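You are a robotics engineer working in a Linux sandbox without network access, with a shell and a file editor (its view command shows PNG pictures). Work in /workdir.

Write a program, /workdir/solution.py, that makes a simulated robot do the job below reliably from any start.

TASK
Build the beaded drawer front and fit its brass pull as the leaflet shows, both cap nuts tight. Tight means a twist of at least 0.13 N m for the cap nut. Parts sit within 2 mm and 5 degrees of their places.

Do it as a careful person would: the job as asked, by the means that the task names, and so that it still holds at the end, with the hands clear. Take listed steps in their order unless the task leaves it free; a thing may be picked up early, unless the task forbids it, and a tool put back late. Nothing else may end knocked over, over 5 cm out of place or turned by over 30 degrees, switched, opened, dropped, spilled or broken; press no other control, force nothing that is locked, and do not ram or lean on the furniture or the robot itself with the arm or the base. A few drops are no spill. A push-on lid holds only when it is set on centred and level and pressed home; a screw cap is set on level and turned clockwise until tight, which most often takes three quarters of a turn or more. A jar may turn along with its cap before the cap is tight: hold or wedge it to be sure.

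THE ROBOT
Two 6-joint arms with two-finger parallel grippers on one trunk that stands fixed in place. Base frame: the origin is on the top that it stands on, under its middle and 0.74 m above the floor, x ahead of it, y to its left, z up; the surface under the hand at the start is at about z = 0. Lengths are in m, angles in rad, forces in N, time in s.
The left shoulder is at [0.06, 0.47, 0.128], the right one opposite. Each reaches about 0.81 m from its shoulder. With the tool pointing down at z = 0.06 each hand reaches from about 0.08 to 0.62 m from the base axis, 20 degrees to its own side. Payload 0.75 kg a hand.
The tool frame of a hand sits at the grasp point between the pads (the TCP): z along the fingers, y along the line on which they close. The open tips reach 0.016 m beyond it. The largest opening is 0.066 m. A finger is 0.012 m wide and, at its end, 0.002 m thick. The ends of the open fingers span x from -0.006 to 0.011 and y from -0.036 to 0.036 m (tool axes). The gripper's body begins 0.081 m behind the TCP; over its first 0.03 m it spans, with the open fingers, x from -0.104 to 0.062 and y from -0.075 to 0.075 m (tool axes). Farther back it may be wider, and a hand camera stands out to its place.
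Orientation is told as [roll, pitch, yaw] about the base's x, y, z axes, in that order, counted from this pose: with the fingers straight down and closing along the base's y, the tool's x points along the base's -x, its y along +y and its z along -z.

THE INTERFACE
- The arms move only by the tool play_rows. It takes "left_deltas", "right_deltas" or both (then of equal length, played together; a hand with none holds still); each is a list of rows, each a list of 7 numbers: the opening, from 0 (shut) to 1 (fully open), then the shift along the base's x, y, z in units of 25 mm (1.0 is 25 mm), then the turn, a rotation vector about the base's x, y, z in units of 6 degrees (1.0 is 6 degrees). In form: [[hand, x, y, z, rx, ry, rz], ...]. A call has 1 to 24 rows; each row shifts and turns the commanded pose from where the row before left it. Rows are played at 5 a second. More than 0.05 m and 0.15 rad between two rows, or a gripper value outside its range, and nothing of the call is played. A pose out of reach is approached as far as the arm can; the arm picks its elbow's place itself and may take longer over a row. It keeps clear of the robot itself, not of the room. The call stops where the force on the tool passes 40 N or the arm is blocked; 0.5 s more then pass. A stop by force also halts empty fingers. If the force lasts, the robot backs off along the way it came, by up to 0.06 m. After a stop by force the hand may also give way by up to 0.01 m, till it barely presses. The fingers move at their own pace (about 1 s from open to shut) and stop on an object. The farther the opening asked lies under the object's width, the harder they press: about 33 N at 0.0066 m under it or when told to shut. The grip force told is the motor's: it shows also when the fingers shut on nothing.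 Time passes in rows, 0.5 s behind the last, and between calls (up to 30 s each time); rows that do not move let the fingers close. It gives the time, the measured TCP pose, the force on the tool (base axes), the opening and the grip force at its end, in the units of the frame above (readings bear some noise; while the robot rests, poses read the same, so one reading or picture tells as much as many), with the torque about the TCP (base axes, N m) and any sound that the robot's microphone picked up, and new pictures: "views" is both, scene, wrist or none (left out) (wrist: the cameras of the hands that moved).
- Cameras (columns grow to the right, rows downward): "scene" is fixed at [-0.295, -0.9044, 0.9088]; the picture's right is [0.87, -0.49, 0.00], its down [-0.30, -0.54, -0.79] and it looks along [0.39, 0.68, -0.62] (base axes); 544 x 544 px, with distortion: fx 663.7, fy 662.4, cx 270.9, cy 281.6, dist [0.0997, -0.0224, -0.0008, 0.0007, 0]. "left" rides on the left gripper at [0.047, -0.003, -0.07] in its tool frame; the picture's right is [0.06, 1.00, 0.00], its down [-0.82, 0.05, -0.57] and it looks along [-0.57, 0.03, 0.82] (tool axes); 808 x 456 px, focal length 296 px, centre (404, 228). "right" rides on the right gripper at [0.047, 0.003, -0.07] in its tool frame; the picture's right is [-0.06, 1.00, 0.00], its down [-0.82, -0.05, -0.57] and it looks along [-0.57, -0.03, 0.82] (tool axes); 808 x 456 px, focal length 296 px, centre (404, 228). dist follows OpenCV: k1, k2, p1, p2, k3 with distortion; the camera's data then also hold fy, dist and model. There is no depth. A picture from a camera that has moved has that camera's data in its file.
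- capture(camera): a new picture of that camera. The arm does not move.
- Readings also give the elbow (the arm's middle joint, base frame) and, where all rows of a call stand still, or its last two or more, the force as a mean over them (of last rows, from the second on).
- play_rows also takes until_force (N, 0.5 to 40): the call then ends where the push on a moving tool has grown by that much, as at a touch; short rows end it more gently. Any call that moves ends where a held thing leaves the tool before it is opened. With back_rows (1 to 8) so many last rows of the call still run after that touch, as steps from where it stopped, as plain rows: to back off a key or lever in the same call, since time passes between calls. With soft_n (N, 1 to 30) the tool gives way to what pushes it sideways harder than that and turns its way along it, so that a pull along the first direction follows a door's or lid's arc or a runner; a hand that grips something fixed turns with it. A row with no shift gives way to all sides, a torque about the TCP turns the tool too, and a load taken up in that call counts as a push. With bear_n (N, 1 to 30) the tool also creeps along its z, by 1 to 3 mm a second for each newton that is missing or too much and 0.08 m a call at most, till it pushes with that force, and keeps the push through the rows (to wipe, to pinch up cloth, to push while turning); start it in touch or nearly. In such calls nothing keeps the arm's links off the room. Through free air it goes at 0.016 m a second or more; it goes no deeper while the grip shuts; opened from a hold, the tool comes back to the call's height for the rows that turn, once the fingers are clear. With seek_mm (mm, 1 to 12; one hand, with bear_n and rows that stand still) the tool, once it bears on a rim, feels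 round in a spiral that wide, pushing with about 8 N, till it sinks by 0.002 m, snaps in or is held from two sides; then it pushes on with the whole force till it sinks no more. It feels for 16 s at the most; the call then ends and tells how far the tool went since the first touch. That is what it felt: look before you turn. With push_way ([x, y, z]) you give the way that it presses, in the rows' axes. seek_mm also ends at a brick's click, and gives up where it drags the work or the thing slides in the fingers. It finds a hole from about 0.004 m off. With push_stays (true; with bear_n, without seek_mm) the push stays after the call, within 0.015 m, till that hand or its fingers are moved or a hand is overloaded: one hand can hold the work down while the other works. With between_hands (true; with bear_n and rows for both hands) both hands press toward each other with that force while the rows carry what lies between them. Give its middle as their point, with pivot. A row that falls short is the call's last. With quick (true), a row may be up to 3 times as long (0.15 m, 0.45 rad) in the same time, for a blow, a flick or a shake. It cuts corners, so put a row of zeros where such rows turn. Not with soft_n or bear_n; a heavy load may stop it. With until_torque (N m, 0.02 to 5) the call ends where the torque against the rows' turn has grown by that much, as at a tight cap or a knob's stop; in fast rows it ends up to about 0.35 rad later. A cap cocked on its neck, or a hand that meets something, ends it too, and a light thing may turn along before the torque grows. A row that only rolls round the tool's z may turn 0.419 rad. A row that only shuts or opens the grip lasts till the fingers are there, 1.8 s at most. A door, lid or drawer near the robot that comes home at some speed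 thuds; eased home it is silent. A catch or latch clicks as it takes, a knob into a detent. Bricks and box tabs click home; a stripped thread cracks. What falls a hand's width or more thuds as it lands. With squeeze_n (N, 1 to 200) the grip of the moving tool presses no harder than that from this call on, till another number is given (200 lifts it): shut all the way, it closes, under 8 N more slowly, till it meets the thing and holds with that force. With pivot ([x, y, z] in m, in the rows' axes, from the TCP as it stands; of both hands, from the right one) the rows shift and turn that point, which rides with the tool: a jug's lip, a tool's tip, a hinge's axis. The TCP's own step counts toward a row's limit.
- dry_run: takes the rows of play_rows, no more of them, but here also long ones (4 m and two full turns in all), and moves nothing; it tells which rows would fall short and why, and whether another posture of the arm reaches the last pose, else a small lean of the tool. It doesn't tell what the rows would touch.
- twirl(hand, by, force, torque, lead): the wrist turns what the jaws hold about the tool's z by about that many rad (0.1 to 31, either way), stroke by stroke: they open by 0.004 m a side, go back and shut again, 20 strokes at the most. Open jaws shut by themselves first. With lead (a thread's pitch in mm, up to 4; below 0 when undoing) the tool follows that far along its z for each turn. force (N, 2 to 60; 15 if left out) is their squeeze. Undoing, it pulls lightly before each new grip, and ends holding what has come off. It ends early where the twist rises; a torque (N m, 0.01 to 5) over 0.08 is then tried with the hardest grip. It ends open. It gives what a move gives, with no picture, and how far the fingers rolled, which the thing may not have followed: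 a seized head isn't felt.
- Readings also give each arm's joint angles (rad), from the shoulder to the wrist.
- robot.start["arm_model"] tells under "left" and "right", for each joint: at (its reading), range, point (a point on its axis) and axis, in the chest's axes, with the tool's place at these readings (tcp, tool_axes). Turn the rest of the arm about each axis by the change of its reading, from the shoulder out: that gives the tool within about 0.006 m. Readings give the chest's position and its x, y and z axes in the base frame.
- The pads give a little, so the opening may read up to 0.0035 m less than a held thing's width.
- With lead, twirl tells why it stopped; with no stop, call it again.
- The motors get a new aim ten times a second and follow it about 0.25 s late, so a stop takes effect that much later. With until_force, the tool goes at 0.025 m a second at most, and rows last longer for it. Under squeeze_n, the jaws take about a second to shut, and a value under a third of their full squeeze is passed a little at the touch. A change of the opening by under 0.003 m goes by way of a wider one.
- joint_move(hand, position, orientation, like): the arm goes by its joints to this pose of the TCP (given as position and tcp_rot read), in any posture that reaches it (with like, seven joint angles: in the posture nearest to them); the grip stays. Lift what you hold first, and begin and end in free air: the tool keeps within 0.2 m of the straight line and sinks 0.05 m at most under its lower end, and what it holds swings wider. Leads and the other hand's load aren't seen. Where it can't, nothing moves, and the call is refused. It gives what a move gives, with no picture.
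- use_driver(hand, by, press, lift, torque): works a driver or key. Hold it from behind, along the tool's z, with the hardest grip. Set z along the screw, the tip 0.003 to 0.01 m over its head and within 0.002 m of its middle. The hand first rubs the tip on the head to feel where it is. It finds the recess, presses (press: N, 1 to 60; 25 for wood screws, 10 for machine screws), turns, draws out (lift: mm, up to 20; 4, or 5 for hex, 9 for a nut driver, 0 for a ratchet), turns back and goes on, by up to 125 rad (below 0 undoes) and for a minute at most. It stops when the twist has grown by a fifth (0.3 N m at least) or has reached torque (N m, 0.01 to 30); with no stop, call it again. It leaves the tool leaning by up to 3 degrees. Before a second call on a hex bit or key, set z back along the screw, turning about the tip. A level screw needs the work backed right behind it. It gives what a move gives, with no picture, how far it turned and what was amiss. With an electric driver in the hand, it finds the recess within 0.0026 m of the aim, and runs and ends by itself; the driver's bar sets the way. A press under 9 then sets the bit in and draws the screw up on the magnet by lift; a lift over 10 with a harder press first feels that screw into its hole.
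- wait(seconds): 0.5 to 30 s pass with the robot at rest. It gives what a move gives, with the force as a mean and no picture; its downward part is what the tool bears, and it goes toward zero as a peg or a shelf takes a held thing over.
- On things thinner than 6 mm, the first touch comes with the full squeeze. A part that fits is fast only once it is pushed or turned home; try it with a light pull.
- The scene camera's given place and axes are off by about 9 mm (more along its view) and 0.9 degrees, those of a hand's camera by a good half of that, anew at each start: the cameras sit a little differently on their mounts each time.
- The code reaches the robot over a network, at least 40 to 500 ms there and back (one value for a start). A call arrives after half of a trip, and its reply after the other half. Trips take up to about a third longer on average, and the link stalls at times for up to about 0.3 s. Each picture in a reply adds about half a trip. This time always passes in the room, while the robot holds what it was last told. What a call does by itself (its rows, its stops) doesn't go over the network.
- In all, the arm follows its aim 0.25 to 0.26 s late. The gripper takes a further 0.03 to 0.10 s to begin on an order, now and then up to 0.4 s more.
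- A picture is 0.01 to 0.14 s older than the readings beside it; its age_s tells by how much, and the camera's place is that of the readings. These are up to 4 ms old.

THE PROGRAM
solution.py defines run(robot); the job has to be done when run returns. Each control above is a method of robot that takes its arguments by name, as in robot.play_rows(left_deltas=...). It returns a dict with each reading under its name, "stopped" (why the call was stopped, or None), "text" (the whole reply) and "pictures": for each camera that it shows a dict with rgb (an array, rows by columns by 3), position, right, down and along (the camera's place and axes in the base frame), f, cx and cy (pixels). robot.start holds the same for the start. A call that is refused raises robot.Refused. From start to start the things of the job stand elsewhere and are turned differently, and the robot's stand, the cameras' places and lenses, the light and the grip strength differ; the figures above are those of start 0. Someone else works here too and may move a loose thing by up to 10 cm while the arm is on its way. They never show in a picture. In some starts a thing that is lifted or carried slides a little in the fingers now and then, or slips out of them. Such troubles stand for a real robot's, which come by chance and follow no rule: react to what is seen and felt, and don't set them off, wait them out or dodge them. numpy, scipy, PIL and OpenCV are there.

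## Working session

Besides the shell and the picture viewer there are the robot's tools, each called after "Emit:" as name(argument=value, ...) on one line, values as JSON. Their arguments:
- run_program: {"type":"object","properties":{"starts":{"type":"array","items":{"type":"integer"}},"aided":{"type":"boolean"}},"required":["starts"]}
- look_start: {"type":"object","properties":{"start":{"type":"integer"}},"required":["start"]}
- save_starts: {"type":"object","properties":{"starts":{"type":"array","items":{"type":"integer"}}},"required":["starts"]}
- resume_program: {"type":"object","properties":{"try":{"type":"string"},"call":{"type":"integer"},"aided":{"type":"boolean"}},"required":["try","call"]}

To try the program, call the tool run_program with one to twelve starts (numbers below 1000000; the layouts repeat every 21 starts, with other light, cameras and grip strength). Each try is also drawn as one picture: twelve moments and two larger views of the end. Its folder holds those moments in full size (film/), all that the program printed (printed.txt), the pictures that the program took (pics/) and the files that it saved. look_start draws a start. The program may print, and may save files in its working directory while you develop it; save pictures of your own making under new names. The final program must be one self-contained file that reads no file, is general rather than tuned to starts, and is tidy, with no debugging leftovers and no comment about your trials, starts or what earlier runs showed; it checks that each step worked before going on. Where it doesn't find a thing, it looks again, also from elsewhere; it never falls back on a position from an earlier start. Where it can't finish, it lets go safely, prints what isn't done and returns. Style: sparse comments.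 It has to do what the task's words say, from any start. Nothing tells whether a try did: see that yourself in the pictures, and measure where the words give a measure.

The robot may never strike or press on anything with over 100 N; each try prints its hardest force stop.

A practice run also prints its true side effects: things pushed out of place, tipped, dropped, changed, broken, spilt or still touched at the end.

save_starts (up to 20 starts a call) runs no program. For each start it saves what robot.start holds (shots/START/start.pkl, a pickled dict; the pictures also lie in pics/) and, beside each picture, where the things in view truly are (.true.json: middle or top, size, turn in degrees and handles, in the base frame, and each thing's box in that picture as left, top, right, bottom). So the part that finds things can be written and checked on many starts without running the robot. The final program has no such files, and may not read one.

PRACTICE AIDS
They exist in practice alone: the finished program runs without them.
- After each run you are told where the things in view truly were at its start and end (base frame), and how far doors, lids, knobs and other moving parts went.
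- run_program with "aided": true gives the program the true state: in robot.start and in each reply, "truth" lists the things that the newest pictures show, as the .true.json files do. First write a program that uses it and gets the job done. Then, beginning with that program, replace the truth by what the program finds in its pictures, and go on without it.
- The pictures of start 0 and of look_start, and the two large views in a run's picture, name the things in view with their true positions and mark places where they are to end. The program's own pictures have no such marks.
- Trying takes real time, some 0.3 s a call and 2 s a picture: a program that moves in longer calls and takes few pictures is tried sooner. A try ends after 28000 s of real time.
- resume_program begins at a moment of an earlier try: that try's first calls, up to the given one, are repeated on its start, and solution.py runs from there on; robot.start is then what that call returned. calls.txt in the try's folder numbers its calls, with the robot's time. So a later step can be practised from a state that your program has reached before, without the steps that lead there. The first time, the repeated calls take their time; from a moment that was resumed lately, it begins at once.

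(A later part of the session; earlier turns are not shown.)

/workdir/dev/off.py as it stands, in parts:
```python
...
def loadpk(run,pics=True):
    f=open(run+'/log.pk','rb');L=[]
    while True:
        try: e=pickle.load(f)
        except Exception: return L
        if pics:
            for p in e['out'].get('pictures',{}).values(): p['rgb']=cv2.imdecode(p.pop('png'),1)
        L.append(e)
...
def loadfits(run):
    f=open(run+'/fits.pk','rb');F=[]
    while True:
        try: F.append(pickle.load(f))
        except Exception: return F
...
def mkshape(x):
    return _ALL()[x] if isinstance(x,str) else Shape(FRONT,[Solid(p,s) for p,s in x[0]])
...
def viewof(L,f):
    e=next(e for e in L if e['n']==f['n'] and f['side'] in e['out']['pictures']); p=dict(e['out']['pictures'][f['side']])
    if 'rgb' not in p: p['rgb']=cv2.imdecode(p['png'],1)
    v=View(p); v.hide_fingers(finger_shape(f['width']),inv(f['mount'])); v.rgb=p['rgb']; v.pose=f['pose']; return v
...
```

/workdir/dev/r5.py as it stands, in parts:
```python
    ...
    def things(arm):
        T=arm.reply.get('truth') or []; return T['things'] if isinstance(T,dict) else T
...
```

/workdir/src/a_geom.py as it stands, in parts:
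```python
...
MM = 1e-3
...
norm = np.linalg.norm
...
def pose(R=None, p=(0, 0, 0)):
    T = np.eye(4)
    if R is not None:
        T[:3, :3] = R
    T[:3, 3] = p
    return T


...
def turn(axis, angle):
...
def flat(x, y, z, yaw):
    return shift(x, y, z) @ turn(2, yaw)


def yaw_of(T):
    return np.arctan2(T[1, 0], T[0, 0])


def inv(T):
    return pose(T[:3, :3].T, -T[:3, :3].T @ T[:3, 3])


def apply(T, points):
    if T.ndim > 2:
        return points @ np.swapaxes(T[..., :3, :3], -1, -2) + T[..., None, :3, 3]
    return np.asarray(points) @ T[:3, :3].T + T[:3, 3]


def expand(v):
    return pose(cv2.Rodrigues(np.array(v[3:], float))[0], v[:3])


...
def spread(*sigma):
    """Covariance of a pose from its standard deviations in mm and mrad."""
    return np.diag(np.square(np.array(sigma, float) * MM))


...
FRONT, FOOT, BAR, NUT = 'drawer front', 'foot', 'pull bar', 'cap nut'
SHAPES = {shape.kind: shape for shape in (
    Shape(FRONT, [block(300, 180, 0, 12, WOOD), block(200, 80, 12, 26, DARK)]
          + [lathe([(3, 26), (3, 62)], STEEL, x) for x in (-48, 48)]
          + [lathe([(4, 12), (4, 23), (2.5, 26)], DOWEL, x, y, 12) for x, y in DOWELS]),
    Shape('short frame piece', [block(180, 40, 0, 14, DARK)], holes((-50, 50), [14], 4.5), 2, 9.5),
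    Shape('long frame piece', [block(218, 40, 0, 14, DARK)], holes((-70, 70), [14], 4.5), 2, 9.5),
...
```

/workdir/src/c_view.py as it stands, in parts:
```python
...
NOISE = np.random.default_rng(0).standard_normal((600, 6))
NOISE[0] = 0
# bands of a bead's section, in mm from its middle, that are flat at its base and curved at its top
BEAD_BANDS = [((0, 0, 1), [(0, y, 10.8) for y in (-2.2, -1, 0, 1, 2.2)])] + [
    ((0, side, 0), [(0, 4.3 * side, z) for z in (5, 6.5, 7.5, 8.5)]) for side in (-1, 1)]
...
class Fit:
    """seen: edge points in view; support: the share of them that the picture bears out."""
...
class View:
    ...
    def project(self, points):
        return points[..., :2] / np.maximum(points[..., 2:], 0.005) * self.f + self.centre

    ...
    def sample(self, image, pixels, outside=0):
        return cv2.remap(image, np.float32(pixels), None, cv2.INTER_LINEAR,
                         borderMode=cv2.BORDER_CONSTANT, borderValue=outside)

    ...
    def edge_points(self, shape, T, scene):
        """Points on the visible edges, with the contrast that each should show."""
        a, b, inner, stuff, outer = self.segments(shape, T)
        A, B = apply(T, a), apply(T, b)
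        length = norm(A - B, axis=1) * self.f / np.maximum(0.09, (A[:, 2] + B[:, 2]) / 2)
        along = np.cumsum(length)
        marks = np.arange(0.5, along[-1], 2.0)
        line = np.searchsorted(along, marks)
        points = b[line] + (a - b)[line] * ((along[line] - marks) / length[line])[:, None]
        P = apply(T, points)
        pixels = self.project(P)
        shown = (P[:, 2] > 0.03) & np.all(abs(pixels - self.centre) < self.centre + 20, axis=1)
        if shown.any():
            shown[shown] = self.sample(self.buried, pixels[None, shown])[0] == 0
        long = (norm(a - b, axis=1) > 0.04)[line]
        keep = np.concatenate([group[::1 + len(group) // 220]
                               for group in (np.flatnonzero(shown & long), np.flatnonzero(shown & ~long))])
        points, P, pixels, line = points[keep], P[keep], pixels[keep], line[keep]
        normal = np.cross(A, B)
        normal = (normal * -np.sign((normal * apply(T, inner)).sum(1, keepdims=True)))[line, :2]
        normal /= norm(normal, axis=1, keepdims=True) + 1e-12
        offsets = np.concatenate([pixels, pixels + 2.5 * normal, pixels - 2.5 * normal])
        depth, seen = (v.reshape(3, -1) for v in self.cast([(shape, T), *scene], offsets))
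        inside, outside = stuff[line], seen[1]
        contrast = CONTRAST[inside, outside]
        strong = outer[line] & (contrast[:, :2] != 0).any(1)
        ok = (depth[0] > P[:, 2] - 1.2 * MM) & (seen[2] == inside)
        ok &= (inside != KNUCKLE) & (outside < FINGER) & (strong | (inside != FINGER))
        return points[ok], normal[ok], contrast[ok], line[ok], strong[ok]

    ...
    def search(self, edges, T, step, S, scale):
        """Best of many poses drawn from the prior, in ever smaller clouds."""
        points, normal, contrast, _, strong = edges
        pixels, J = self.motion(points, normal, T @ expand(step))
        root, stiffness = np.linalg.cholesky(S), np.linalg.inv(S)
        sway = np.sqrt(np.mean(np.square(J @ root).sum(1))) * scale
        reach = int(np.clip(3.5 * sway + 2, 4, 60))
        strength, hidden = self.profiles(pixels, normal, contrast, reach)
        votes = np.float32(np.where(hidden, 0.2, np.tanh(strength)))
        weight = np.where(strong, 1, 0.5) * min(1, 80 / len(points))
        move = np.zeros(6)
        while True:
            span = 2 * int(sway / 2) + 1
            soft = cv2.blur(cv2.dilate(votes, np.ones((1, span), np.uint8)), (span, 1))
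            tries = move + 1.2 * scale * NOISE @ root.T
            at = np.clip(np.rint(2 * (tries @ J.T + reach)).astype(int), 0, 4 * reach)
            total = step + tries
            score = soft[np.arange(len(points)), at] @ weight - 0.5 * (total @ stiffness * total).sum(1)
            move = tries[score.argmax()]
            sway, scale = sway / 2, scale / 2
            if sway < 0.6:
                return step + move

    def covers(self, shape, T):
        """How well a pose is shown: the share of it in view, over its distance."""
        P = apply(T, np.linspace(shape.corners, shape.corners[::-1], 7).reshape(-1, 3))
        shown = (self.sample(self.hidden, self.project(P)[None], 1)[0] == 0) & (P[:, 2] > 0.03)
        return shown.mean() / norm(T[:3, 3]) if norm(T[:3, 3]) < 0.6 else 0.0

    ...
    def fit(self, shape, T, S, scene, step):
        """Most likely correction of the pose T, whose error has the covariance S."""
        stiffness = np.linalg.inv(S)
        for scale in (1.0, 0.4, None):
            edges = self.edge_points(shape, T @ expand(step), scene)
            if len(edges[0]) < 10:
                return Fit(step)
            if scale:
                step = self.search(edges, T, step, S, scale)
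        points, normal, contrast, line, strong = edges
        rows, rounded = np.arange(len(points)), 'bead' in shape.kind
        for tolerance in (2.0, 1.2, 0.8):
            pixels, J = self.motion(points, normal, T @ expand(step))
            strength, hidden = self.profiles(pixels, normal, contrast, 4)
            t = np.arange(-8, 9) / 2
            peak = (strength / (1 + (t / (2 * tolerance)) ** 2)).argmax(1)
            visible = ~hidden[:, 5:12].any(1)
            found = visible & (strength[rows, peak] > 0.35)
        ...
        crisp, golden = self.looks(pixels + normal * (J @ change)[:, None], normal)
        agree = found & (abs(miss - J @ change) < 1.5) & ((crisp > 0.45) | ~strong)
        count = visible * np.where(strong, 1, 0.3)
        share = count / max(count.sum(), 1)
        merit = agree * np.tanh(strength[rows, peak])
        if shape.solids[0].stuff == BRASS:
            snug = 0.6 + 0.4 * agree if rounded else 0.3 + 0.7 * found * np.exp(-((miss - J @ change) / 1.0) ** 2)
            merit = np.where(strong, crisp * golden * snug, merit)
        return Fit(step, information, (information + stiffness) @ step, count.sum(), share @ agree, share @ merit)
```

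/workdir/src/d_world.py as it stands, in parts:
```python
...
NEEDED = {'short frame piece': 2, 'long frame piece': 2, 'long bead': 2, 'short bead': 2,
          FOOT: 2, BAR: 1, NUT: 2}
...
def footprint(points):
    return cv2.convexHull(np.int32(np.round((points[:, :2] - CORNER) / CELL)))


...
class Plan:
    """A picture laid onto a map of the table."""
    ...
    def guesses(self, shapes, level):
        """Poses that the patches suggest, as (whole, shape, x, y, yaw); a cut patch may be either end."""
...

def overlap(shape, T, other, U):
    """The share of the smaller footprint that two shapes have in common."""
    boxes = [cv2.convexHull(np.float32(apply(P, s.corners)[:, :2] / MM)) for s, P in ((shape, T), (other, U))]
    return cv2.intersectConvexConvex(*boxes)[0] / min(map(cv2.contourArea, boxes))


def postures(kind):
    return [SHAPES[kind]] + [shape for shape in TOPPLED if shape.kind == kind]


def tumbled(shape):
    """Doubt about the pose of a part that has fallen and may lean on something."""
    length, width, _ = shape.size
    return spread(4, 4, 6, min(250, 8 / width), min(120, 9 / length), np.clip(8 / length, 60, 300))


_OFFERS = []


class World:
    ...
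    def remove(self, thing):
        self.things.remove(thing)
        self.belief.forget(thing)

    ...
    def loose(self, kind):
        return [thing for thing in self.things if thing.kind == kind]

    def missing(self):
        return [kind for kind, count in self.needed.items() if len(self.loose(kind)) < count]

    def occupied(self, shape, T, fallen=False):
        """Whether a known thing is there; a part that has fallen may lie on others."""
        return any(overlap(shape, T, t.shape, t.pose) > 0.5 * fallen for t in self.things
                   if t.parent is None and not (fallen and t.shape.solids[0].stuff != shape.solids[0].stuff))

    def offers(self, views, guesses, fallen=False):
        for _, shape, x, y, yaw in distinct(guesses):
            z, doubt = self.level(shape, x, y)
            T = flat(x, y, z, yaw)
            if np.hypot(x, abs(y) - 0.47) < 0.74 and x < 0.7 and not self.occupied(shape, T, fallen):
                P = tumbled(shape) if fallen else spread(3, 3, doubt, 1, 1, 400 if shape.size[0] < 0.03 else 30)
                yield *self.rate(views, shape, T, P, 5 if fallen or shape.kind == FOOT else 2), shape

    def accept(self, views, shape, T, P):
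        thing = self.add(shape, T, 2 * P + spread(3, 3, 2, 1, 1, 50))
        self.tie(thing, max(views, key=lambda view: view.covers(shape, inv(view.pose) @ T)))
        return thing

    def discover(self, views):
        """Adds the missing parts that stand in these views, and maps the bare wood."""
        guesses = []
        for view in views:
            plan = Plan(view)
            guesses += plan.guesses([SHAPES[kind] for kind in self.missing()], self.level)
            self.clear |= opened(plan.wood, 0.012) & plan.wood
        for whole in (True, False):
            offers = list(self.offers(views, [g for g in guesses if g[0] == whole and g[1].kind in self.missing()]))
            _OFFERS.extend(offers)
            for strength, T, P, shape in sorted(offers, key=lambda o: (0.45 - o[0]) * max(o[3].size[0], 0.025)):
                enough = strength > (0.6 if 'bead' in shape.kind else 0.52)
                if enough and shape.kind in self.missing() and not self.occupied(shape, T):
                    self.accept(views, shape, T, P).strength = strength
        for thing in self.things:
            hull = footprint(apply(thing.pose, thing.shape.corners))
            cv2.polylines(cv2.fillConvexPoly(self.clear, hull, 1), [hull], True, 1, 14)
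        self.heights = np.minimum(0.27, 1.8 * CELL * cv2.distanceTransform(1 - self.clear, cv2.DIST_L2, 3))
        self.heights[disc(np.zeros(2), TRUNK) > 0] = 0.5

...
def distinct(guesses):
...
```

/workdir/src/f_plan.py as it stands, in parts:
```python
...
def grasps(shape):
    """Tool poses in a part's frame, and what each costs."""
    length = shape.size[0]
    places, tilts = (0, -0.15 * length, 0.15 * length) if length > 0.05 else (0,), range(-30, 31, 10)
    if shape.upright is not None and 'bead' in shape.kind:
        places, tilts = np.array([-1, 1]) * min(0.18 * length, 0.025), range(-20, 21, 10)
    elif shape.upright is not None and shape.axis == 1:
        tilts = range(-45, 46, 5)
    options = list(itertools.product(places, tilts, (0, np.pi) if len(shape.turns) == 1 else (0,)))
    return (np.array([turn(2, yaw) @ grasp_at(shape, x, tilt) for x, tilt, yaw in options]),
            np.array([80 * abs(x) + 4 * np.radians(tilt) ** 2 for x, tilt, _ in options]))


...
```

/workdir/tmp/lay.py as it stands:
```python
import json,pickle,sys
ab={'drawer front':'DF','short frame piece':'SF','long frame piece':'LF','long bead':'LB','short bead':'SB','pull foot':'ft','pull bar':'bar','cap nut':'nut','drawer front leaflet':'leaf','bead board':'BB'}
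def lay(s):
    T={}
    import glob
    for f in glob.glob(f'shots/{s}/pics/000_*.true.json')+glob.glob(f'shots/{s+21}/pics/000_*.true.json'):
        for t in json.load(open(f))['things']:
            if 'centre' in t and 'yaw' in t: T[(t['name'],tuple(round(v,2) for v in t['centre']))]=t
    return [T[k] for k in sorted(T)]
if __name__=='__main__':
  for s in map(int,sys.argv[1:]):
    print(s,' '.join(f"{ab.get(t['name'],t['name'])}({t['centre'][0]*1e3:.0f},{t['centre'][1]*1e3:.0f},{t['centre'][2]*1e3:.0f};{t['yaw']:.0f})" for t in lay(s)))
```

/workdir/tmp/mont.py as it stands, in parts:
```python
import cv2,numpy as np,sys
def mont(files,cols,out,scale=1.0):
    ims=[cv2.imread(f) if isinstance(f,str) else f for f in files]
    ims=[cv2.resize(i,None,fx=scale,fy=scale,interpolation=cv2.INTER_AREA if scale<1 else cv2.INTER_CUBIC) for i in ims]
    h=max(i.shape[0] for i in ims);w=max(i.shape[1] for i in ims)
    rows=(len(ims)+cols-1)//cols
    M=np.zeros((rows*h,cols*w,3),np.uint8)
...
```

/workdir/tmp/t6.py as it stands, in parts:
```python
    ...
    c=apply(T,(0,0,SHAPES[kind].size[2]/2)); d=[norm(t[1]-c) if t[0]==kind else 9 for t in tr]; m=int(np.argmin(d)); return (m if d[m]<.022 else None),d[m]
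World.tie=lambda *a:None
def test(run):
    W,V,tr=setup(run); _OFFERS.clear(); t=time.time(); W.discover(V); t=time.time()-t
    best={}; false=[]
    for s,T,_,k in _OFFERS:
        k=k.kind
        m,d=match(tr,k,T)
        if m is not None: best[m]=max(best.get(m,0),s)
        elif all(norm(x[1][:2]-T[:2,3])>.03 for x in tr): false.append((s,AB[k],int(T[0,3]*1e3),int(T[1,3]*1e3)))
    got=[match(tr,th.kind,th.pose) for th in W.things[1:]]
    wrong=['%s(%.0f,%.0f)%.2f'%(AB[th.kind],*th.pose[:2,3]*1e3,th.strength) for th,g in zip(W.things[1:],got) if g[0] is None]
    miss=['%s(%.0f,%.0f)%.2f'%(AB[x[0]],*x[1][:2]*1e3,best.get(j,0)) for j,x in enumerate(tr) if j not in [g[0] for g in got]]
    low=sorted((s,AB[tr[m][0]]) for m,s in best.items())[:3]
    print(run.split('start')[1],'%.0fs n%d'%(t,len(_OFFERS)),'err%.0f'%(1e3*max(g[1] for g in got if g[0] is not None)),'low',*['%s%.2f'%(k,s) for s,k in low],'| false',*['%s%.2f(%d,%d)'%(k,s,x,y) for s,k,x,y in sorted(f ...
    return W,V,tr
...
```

```bash
cd /workdir; cat > tmp/s6.py <<'EOF'
exec(open('/workdir/dev/off.py').read())
def bend(v,T,L,section,normal,lo=-.46,hi=.46):
    pts=np.linspace(lo,hi,50)[:,None,None]*(L,0,0)+np.array(section)*MM; eye=inv(T)[:3,3]; s=eye-pts[:,0]
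    px=v.project(apply(T,pts)); ok=~v.sample(v.hidden,px,1).any(1)&(s@normal>.55*norm(s,axis=1))
    l=v.sample(v.light,px)[ok]
    if not len(l): return '-'
    return '%d:%.2f/%.2f'%(len(l),np.median(np.ptp(l,axis=1)),np.median(abs(l[:,0]-2*l[:,len(section)//2]+l[:,-1])))
R={}
for run in sorted(glob.glob('/workdir/runs/01[78]_start*')):
    L=loadpk(run,False); F=loadfits(run); last=-99
    for f in F:
        if not f['good'] or f['kind'] not in('long bead','short bead',BAR): continue
        sh=mkshape(f['shape']) if isinstance(f['shape'],str) and f['shape'][0]!='T' else None
        T=f['T']@expand(f['step'])
        if sh is None or norm(T[:3,3])>.13 or f['n']<last+12 or not f['held']: continue
        last=f['n']; v=viewof(L,f)
        y0=0 if 'bead' in f['kind'] else 0
        R.setdefault('bead' in f['kind'],[]).append(bend(v,T,sh.size[0],[(0,y,sh.size[2]/MM-.2) for y in(-2.2,-1,0,1,2.2)],(0,0,1),*((-.46,.46) if 'bead' in f['kind'] else(-.3,.3))))
for k in R: print('bead' if k else 'bar',*R[k])
EOF
export OMP_NUM_THREADS=1; python tmp/s6.py; sed -i 's/^World.tie=lambda \*a:None/World.tie=lambda *a:None\nnote=print/' tmp/t6.py; python tmp/t6.py '017*' '007*' | cut -c1-170
```

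```text
bead 29:1.29/0.25 38:1.18/0.53 43:0.78/0.22 46:0.73/0.34 34:1.00/0.22 31:1.00/0.47 31:1.06/0.47 50:1.52/0.47 50:1.10/0.23 14:0.88/0.93 18:0.96/0.73 35:1.00/0.35 43:1.17/0.32 43:0.81/0.21 49:0.79/0.67 36:1.14/0.42 37:1.32/0.46 30:0.91/0.34 50:1.51/0.22 49:1.23/0.19 43:1.08/0.42 48:0.52/0.24 17:1.02/0.70 14:0.94/1.18 35:1.04/0.43 27:1.20/0.67 50:1.55/0.40
bar 50:0.15/0.12 50:0.09/0.03 50:0.15/0.04 50:0.10/0.04
11 12s n311 err8 low ft0.73 bar0.77 LB0.79 | false SB0.85(429,-231) SB0.71(470,-369)  
2 13s n318 err11 low ft0.65 LB0.68 LB0.76 | false SB0.72(433,-90) SF0.72(384,470)  
6 11s n278 err8 low nut0.68 ft0.76 bar0.77 | false bar0.62(302,104) nut0.53(310,-318)  | MISS nut(245,-458)0.68
3 17s n418 err18 low ft0.69 bar0.71 LB0.76 | false SB0.86(463,-148) SB0.81(422,-146) | WRONG SB(463,-148)0.86 | MISS LB(462,-216)0.00 SB(383,-154)0.76
7 13s n324 err12 low ft0.74 bar0.76 nut0.80 | false SB0.81(422,-142) nut0.74(254,-300) | WRONG nut(254,-301)0.74 
9 13s n323 err6 low ft0.76 bar0.79 nut0.80 | false SB0.88(425,-89) SB0.87(425,-88)  
1 12s n319 err22 low ft0.57 ft0.68 nut0.75 | false SF0.74(477,298) SB0.73(411,-338) | WRONG LF(410,278)0.90 LF(480,282)0.86 SF(94,234)0.94 | MISS LF(391,263)0.00 LF(461,2
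12 16s n396 err13 low ft0.59 bar0.62 LB0.63 | false SB0.65(428,-153) LF0.52(561,374)  
14 12s n304 err15 low bar0.56 ft0.61 LB0.64 | false SF0.80(426,378) SB0.67(414,-151)  
17 12s n316 err12 low bar0.67 ft0.76 ft0.80 | false SB0.81(420,-132) SF0.68(416,429)  
15 16s n401 err7 low ft0.70 ft0.78 nut0.79 | false SB0.84(416,-236) SB0.83(463,-99)  
18 11s n294 err17 low bar0.69 nut0.75 nut0.77 | false SB0.80(460,-87) SB0.78(420,-86)  
19 11s n294 err16 low SF0.56 nut0.74 nut0.78 | false SF0.69(393,276) bar0.66(361,110)  
20 10s n257 err6 low ft0.54 bar0.75 nut0.77 | false SF0.65(469,278) ft0.56(330,-304)  
4 12s n321 err10 low bar0.79 ft0.79 nut0.81 | false SB0.83(443,-241) SB0.77(404,-264)  
8 10s n273 err7 low bar0.73 ft0.75 ft0.76 | false SB0.84(462,-183) SB0.71(460,-173)  
```

```bash
cd /workdir; cat > tmp/t12.py <<'EOF'
exec(open('/workdir/tmp/t6.py').read())
for r,k in (('runs/017_start6',NUT),('runs/017_start3','long bead')):
    W,V,tr=test(r)
    print([(t[1]*1e3).round().tolist() for t in tr if t[0]==k]); print([(t.pose[:3,3]*1e3).round().tolist() for t in W.loose(k)])
    print([(round(s,2),(T[:3,3]*1e3).round().tolist()) for s,T,P,sh in _OFFERS if sh.kind==k and s>.3])
ims=[]
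for v in V[10:]:
    pl=Plan(v); g=[x for x in pl.guesses([SHAPES['long bead']],W.level) if abs(x[2]-.462)<.015 and abs(x[3]+.216)<.15]
    c=v.covers(SHAPES['long bead'],inv(v.pose)@flat(.462,-.216,.006,-1.588))
    print('%.1f'%c,[(x[0],round(x[2]*1e3),round(x[3]*1e3)) for x in distinct(g)])
    if c>1: ims.append(v.rgb[:300,:,::-1].copy())
mont(ims,2,'/workdir/tmp/a.png',.8)
EOF
export OMP_NUM_THREADS=1; python tmp/t12.py | cut -c1-330; grep -i "moved\|someone" runs/007_start1/printed.txt | head -3
```

```text
6 12s n278 err8 low nut0.68 ft0.76 bar0.77 | false bar0.62(302,104) nut0.53(310,-318)  | MISS nut(245,-458)0.68
[[245.0, -458.0, 13.0], [243.0, -398.0, 13.0]]
[[246.0, -399.0, 5.0], [247.0, -397.0, 5.0]]
[(np.float64(0.62), [178.0, 22.0, 7.0]), (np.float64(0.39), [455.0, 383.0, 3.0]), (np.float64(0.47), [243.0, -396.0, 8.0]), (np.float64(0.54), [178.0, 26.0, -1.0]), (np.float64(0.59), [170.0, -95.0, 4.0]), (np.float64(0.47), [447.0, -275.0, 6.0]), (np.float64(0.53), [310.0, -318.0, 9.0]), (np.float64(0.68), [248.0, -459.0, 5.0])
3 18s n418 err18 low ft0.69 bar0.71 LB0.76 | false SB0.86(463,-148) SB0.81(422,-146) | WRONG SB(463,-148)0.86 | MISS LB(462,-216)0.00 SB(383,-154)0.76
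[[422.0, -215.0, 17.0], [462.0, -216.0, 17.0]]
[[423.0, -197.0, 4.0]]
[(np.float64(0.76), [423.0, -197.0, 4.0]), (np.float64(0.59), [460.0, -303.0, 3.0]), (np.float64(0.4), [503.0, -277.0, -4.0]), (np.float64(0.56), [317.0, -72.0, 4.0]), (np.float64(0.54), [381.0, -73.0, 5.0]), (np.float64(0.41), [502.0, -159.0, 0.0])]
0.0 []
1.1 [(np.False_, 464, -216), (np.False_, 461, -302)]
1.5 [(np.False_, 462, -167), (np.False_, 461, -215)]
0.4 []
0.0 []
0.0 []
1.6 [(np.False_, 466, -128), (np.False_, 465, -212), (np.False_, 464, -121), (np.False_, 461, -218)]
1.4 [(np.False_, 464, -218), (np.False_, 461, -301)]
1.1 [(np.False_, 466, -95), (np.False_, 466, -208)]
2.4 []
```

View /workdir/tmp/a.png

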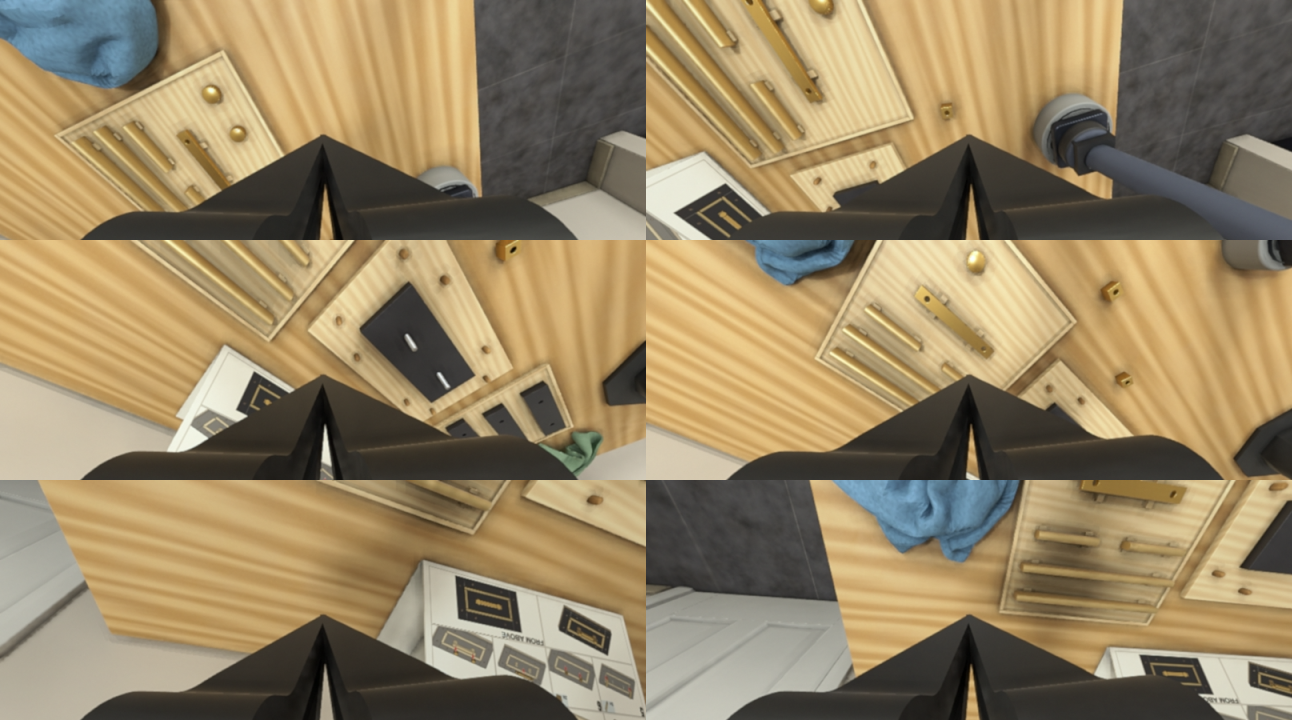

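```bash
cd /workdir; python - <<'EOF'
p='/workdir/src/d_world.py'; s=open(p).read()
a=s.index("def overlap("); b=s.index("def postures(")
s=s[:a]+'''def overlap(*placed):
    """The share of the smaller of two placed shapes that lies over or under the larger."""
    (small, T), (large, U) = sorted(placed, key=lambda pair: np.prod(pair[0].size[:2]))
    grid = np.array(list(itertools.product(np.linspace(-0.5, 0.5, 25), np.linspace(-0.5, 0.5, 5), [0.5]))) * small.size
    grid = apply(T, grid)[:, :2] - apply(U, large.size * (0, 0, 0.5))[:2]
    return np.all(abs(grid @ turn(2, yaw_of(U))[:2, :2]) < large.size[:2] / 2, axis=1).mean()


'''+s[b:]
s=s.replace("overlap(shape, T, t.shape, t.pose) > 0.5 * fallen","overlap((shape, T), (t.shape, t.pose)) > 0.5 * fallen")
a=s.index("        for whole in (True, False):"); b=s.index("        for thing in self.things:\n            hull = footprint(apply(thing.pose")
s=s[:a]+'''        known, offers = len(self.things), []
        for whole in (True, False):
            wanted = [guess for guess in guesses if guess[0] == whole and guess[1].kind in self.missing()]
            for thing in self.things[known:]:
                self.remove(thing)
            offers += self.offers(views, wanted)
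            _OFFERS[:] = offers
            for strength, T, P, shape in sorted(offers, key=lambda o: (0.45 - o[0]) * max(o[3].size[0], 0.025)):
                enough = strength > (0.6 if 'bead' in shape.kind else 0.52)
                if enough and shape.kind in self.missing() and not self.occupied(shape, T):
                    self.accept(views, shape, T, P).strength = strength
'''+s[b:]
s=s.replace("P = tumbled(shape) if fallen else spread(3, 3, doubt, 1, 1, 400 if shape.size[0] < 0.03 else 30)",
"length = shape.size[0]\n                P = tumbled(shape) if fallen else spread(3 + LONG * length, 3, doubt, 1, 1, 400 if length < 0.03 else 30)")
s=s.replace("_OFFERS = []\n","_OFFERS = []\nLONG = 0\n")
open(p,'w').write(s)
p='/workdir/tmp/t6.py'; s=open(p).read()
s=s.replace("    print(run.split('start')[1],'%.0fs n%d'%(t,len(_OFFERS)),","    le=[(inv(th.pose)@np.r_[tr[g[0]][1],1])[0]*1e3 for th,g in zip(W.things[1:],got) if g[0] is not None and th.kind=='long bead']\n    print(run.split('start')[1],'%.0fs n%d'%(t,len(_OFFERS)),'LB',np.round(le),")
s=s.replace("World.tie=lambda *a:None","World.tie=lambda *a:None\nLONG=float(os.environ.get('LONG',0))")
open(p,'w').write(s)
EOF
export OMP_NUM_THREADS=1; for l in 0 25; do LONG=$l python tmp/t6.py '017*' '007*' | sed 's/ low.*false [^|]*//' | cut -c1-100 | tr '\n' ';' ; echo; done
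```

```text
11 12s n311 LB [-0. -0.] err8;2 13s n318 LB [-2.  4.] err11;6 11s n278 LB [ 2. -8.] err8;3 18s n447 LB [-7.  1.] err8;7 13s n325 LB [ -6. -10.] err12| WRONG nut(254,-301)0.74 ;9 13s n323 LB [4. 4.] err6;1 12s n326 LB [ 5. -5.] err22| WRONG LF(410,278)0.90 LF(480,282)0.86 SF(94,234)0.94 | MISS LF(391,26;12 16s n396 LB [  1. -13.] err13;14 12s n304 LB [4. 3.] err15;17 12s n316 LB [-11.  -2.] err12;15 17s n413 LB [ 0. -1.] err7;18 12s n294 LB [-15.  11.] err17;19 12s n294 LB [-4. -3.] err16;20 10s n257 LB [3. 3.] err6;4 12s n321 LB [7. 6.] err10;8 10s n273 LB [-5. -7.] err7;
11 13s n311 LB [-0.  0.] err7;2 13s n318 LB [ 4. -2.] err11;6 11s n278 LB [ 1. -9.] err9;3 18s n447 LB [1. 1.] err4;7 13s n325 LB [ 1. -5.] err8| WRONG nut(254,-301)0.75 ;9 12s n323 LB [4. 5.] err6;1 12s n326 LB [  6. -10.] err22| WRONG LF(410,277)0.90 LF(102,251)0.90 SF(477,299)0.73 | MISS LF(391;14 12s n304 LB [-12.   3.] err15;12 22s n574 LB [18.] err19| WRONG LB(471,-174)0.63 | MISS LB(468,-205)0.57;15 16s n413 LB [-0. -1.] err6;17 12s n316 LB [-11.  -2.] err12;18 11s n294 LB [4.] err10| WRONG LB(459,-134)0.76 | MISS LB(468,-155)0.00;19 11s n294 LB [-4. -3.] err6;20 10s n257 LB [3. 3.] err6;4 12s n321 LB [7. 7.] err10| WRONG LF(131,296)0.95 SF(470,308)0.79 | MISS LF(463,295)0.87 SF(124,279;8 11s n273 LB [-6. -6.] err7;
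```

```bash
cd /workdir; cp src/c_view.py tmp/c_view_before.py; python - <<'EOF'
p='/workdir/src/c_view.py'; s=open(p).read()
s=s.replace("long = (norm(a - b, axis=1) > 0.04)[line]","long = (norm(a - b, axis=1) > 0.045)[line]")
s=s.replace("""        points, P, pixels, line = points[keep], P[keep], pixels[keep], line[keep]
""","""        points, P, pixels, line = points[keep], P[keep], pixels[keep], line[keep]
        # the ends of a long part are few points, but they alone tell its length and its place along it
        stress = np.where(long[keep] | (shape.kind not in NEEDED) | ~long.any(), 1, STRESS)
""")
s=s.replace("return points[ok], normal[ok], contrast[ok], line[ok], strong[ok]","return points[ok], normal[ok], contrast[ok], line[ok], strong[ok], stress[ok]")
s=s.replace("points, normal, contrast, _, strong = edges","points, normal, contrast, _, strong, stress = edges")
s=s.replace("weight = np.where(strong, 1, 0.5) * min(1, 80 / len(points))","weight = np.where(strong, stress, 0.5) * min(1, 80 / len(points))")
s=s.replace("points, normal, contrast, line, strong = edges","points, normal, contrast, line, strong, stress = edges")
s=s.replace("""        return Fit(step, information, (information + stiffness) @ step, count.sum(), share @ agree, share @ merit)""",
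"""        strength = np.average(merit, weights=share * np.where(strong, stress, 1) + 1e-9)
        return Fit(step, information, (information + stiffness) @ step, count.sum(), share @ agree, strength)""")
s=s.replace("NOISE[0] = 0\n","NOISE[0] = 0\nSTRESS = 3\n")
open(p,'w').write(s)
p='/workdir/tmp/t6.py'; s=open(p).read()
s=s.replace("LONG=float","STRESS=float(os.environ.get('STRESS',3)); LONG=float")
open(p,'w').write(s)
EOF
export OMP_NUM_THREADS=1; for l in 0 15; do STRESS=3 LONG=$l python tmp/t6.py '017*' '007*' | sed 's/ [0-9]*s n[0-9]*//; s/([-0-9,]*)//g' | cut -c1-110 ; echo; done
```

```text
11 LB [-0.  0.] err8 low ft0.73 LB0.77 bar0.78 | false SB0.77 SB0.65  
2 LB [-6.  4.] err11 low LB0.62 ft0.65 LB0.68 | false SB0.63 SB0.61  
6 LB [2. 1.] err6 low nut0.68 ft0.76 ft0.77 | false SB0.59 nut0.53  
3 LB [1. 1.] err4 low ft0.69 bar0.72 ft0.77 | false SB0.79 SB0.77  
7 LB [-1. -2.] err8 low ft0.74 bar0.78 LB0.79 | false SB0.75 nut0.74 | WRONG nut0.74 
9 LB [4. 4.] err6 low ft0.76 bar0.80 nut0.80 | false SB0.83 SB0.81  
1 LB [ 5. -9.] err22 low ft0.57 ft0.68 nut0.75 | false LF0.91 LF0.68 | WRONG LF0.91 LF0.91 SF0.67 | MISS LF0.0
14 LB [4. 3.] err15 low bar0.58 ft0.61 LB0.63 | false SF0.79 SB0.65  
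12 LB [-11.] err14 low LB0.55 ft0.59 bar0.62 | false LB0.55 LB0.54  | MISS LB0.55
15 LB [-0. -1.] err7 low ft0.70 ft0.78 nut0.79 | false SB0.79 SB0.78  
17 LB [-10.  -2.] err11 low bar0.70 ft0.76 LB0.78 | false SB0.77 LB0.50  
18 LB [-13.  13.] err16 low bar0.69 LB0.72 nut0.75 | false SB0.74 SB0.71  
19 LB [-4. -3.] err14 low SF0.60 nut0.74 nut0.78 | false SF0.55 nut0.54  
20 LB [1. 3.] err6 low ft0.54 bar0.75 nut0.77 | false SF0.56 ft0.56  
4 LB [7. 6.] err10 low bar0.79 ft0.79 nut0.81 | false SB0.74 SB0.74  
8 LB [-5. -6.] err7 low bar0.74 ft0.75 ft0.76 | false SB0.78 SB0.66  

11 LB [-0.  0.] err7 low ft0.73 LB0.77 bar0.78 | false SB0.75 SB0.63  
2 LB [-4.  4.] err13 low ft0.65 LB0.69 SB0.71 | false LB0.66 SB0.65  
3 LB [1. 1.] err4 low ft0.69 bar0.74 nut0.77 | false SB0.78 SB0.77  
6 LB [ 1. -8.] err8 low nut0.62 ft0.76 ft0.77 | false SB0.57 ft0.53  
7 LB [ 1. -1.] err6 low ft0.74 bar0.78 nut0.81 | false nut0.83 nut0.75 | WRONG nut0.83 
9 LB [4. 4.] err6 low ft0.76 bar0.80 nut0.80 | false SB0.81 SB0.80  
1 LB [  5. -10.] err22 low ft0.57 ft0.68 nut0.72 | false LF0.90 LF0.82 | WRONG LF0.91 LF0.90 SF0.67 | MISS LF0
14 LB [4. 4.] err15 low bar0.59 ft0.61 LB0.63 | false SF0.79 SB0.73  
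12 LB [3.] err10 low LB0.55 ft0.59 bar0.62 | false LB0.58 LB0.55  | MISS LB0.55
17 LB [ -2. -16.] err16 low bar0.71 ft0.76 LB0.76 | false SB0.78 LB0.50  
15 LB [ 0. -1.] err7 low ft0.70 ft0.78 nut0.79 | false SB0.80 SB0.79  
18 LB [  1. -15.] err18 low bar0.69 LB0.73 nut0.74 | false SB0.75 SB0.73  
19 LB [-4. -3.] err6 low nut0.73 nut0.78 bar0.79 | false nut0.54 SF0.53  
20 LB [3. 4.] err6 low ft0.53 nut0.72 bar0.75 | false ft0.55 nut0.52  
4 LB [7. 7.] err9 low bar0.79 ft0.79 nut0.81 | false SB0.75 SB0.73 | WRONG LF0.96 SF0.73 | MISS LF0.87 SF0.95
8 LB [-6. -6.] err8 low bar0.75 ft0.75 ft0.76 | false SB0.79 SB0.64  
```

```bash
cd /workdir; ls; wc -l src/*.py dev/*; cat dev/mk.sh; cat dev/tail.py; cat dev/r1.py
```

```text
__pycache__
dev
pics
runs
shots
solution.py
src
src_v017
start0
tmp
   206 src/a_geom.py
   180 src/b_belief.py
   273 src/c_view.py
   383 src/d_world.py
   132 src/e_arm.py
   197 src/f_plan.py
   567 src/g_job.py
    16 dev/an1.py
    53 dev/an2.py
    34 dev/an3.py
    19 dev/an4.py
    30 dev/an5.py
    13 dev/an6.py
    48 dev/an7.py
    16 dev/cal0.py
     5 dev/calls.py
    26 dev/kin.py
     2 dev/mk.sh
     4 dev/nt.sh
    81 dev/off.py
    24 dev/p7.py
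     8 dev/p8.py
    12 dev/pic.py
    31 dev/probe_base.py
     5 dev/r1.py
    12 dev/r2.py
    27 dev/r3.py
    38 dev/r4.py
    31 dev/r5.py
    14 dev/show.py
    19 dev/sm.py
    70 dev/tail.py
    61 dev/vis0.py
  2637 total
#!/bin/bash
cd /workdir; cat src/[a-z]_*.py dev/tail.py "$@" > solution.py; python -m py_compile solution.py && wc -l solution.py


import pickle as _pk, time as _tm, os as _os, copy as _copy, traceback as _tb
class Rec:
    def __init__(s,r,n=0):
        s._r=r; s.start=r.start; s.Refused=r.Refused; s._f=open('log.pk','wb'); s.n=n; s._put('start',{},r.start); s.n=n
    def _put(s,name,kw,out):
        o=dict(out); o['pictures']={h:{**{k:v for k,v in p.items() if k!='rgb'},'png':cv2.imencode('.png',p['rgb'],[cv2.IMWRITE_PNG_COMPRESSION,1])[1]} for h,p in out.get('pictures',{}).items()}
        _pk.dump(dict(name=name,kw=kw,out=o,n=s.n),s._f); s._f.flush(); s.t=out['t']
    def __getattr__(s,name):
        def f(**kw):
            out=getattr(s._r,name)(**kw); s.n+=1; s._put(name,kw,out); out['n']=s.n
            if out.get('stopped'): note(s.n,'   STOP',name,out['stopped'])
            return out
        return f
_lf=None
def note(*a):
    global _lf
    _lf=_lf or open('notes.txt','w')
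    with np.printoptions(precision=1,suppress=True,linewidth=200): print(*a,file=_lf,flush=True)
_ALL=lambda:{**SHAPES,**{'T%d'%k:v for k,v in enumerate(TOPPLED)}}
_KL=('Job','World','Belief','Thing','Arm','Shape','Solid','Place')
class _P(_pk.Pickler):
    def persistent_id(s,o):
        if isinstance(o,Rec): return 'robot'
        if isinstance(o,type) and o.__name__ in _KL: return o.__name__
        if isinstance(o,dict) and 'pictures' in o: return 'reply'
        if isinstance(o,View): return 'none'
        if isinstance(o,Shape): return next(('S:'+k for k,v in _ALL().items() if v is o),None)
def _load(f,robot):
    class U(_pk.Unpickler):
        def persistent_load(s,k): return robot if k=='robot' else robot.start if k=='reply' else None if k=='none' else _ALL()[k[2:]] if k[:2]=='S:' else globals()[k]
    return U(open(f,'rb')).load()
def checkpoint(job):
    r=job.arms[0].robot
    _os.makedirs('ck',exist_ok=True)
    with open('ck/%d_%.2f.pk'%(r.n,r.t),'wb') as f: _P(f).dump(job)
    note(r.n,'t %.0f cpu %.0f'%(r.t,_tm.process_time()),'-----')
_fl=None
_follow=World.follow
def _follow2(self,view,thing,*a,**k):
    global _fl
    T,H=self.belief.relative(thing,view.arm.camera); S=H@self.belief.P@H.T+JITTER; scene=self.scene(view,thing)
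    fit=_follow(self,view,thing,*a,**k)
    _fl=_fl or open('fits.pk','wb')
    raw=lambda sh:([(s.points.astype(np.float32),s.stuff) for s in sh.solids],sh.kind)
    nm=lambda sh:next((k for k,v in _ALL().items() if v is sh),None) or raw(sh)
    if fit.seen: _pk.dump(dict(n=view.reply.get('n',0),side=view.arm.side,kind=thing.kind,held=thing.parent is view.arm,shape=nm(thing.shape),T=T,S=S,scene=[(nm(s),U) for s,U in scene],step=fit.step,seen=fit.seen,support=fit.support,strength=fit.strength,good=fit.good,width=view.arm.width,mount=view.arm.camera.local,pose=view.pose),_fl); _fl.flush()
    return fit
World.follow=_follow2
def _job(robot):
    import glob
    if robot.start['t']>0:
        S=_os.getcwd().split('start')[-1].split('_')[0]
        c=[(abs(float(f.split('_')[-1][:-3])-robot.start['t']),-_os.path.getmtime(f),f) for f in glob.glob('/workdir/runs/*_start%s/ck/*.pk'%S)]
        f=min(c,key=lambda x:(round(x[0],1),x[1]))[2]
        rec=Rec(robot,int(f.split('/')[-1].split('_')[0])); note('resume',f,robot.start['t'])
        job=_load(f,rec)
        for t in job.world.things: t.shape=Shape(FRONT,t.shape.solids) if t.kind==FRONT else t.shape if hasattr(t.shape,'rings') else SHAPES[t.kind]
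        job.losses=getattr(job,'losses',dict.fromkeys(NEEDED,0)); job.attempts=getattr(job,'attempts',0); job.world.bad_spots=getattr(job.world,'bad_spots',[]); job.last_seen={k:v for k,v in job.last_seen.items() if v.shape==(4,4)}
        return job
    job=Job(Rec(robot)); job.begin()
    for t in job.world.things: note(t.kind,t.pose[:3,3]*1e3,'%.2f'%getattr(t,'strength',0))
    return job
def truth(job,arm,*names):
    arm.play([arm.aim],True)
    T=arm.reply.get('truth') or []
    T=T['things'] if isinstance(T,dict) else T
    df=next(t for t in T if t['name']=='drawer front'); B=inv(flat(*df['centre'][:2],0,np.radians(df['yaw'])))
    note('  TRUE',*[(t['name'][:7],(apply(B,t['centre'])*1e3).round(1).tolist(),round(float(wrap(t['yaw']-df['yaw'],180)),1),t.get('tilt'),t.get('foot_top_z')) for t in T if t['name'] in names and norm(apply(B,t['centre'])[:2])<.14])
def run(robot):
    try:
        job=_job(robot); job.work(); job.finish()
    except Exception as e:
        note(_tb.format_exc()); print('FAIL',repr(e)[:100])
```

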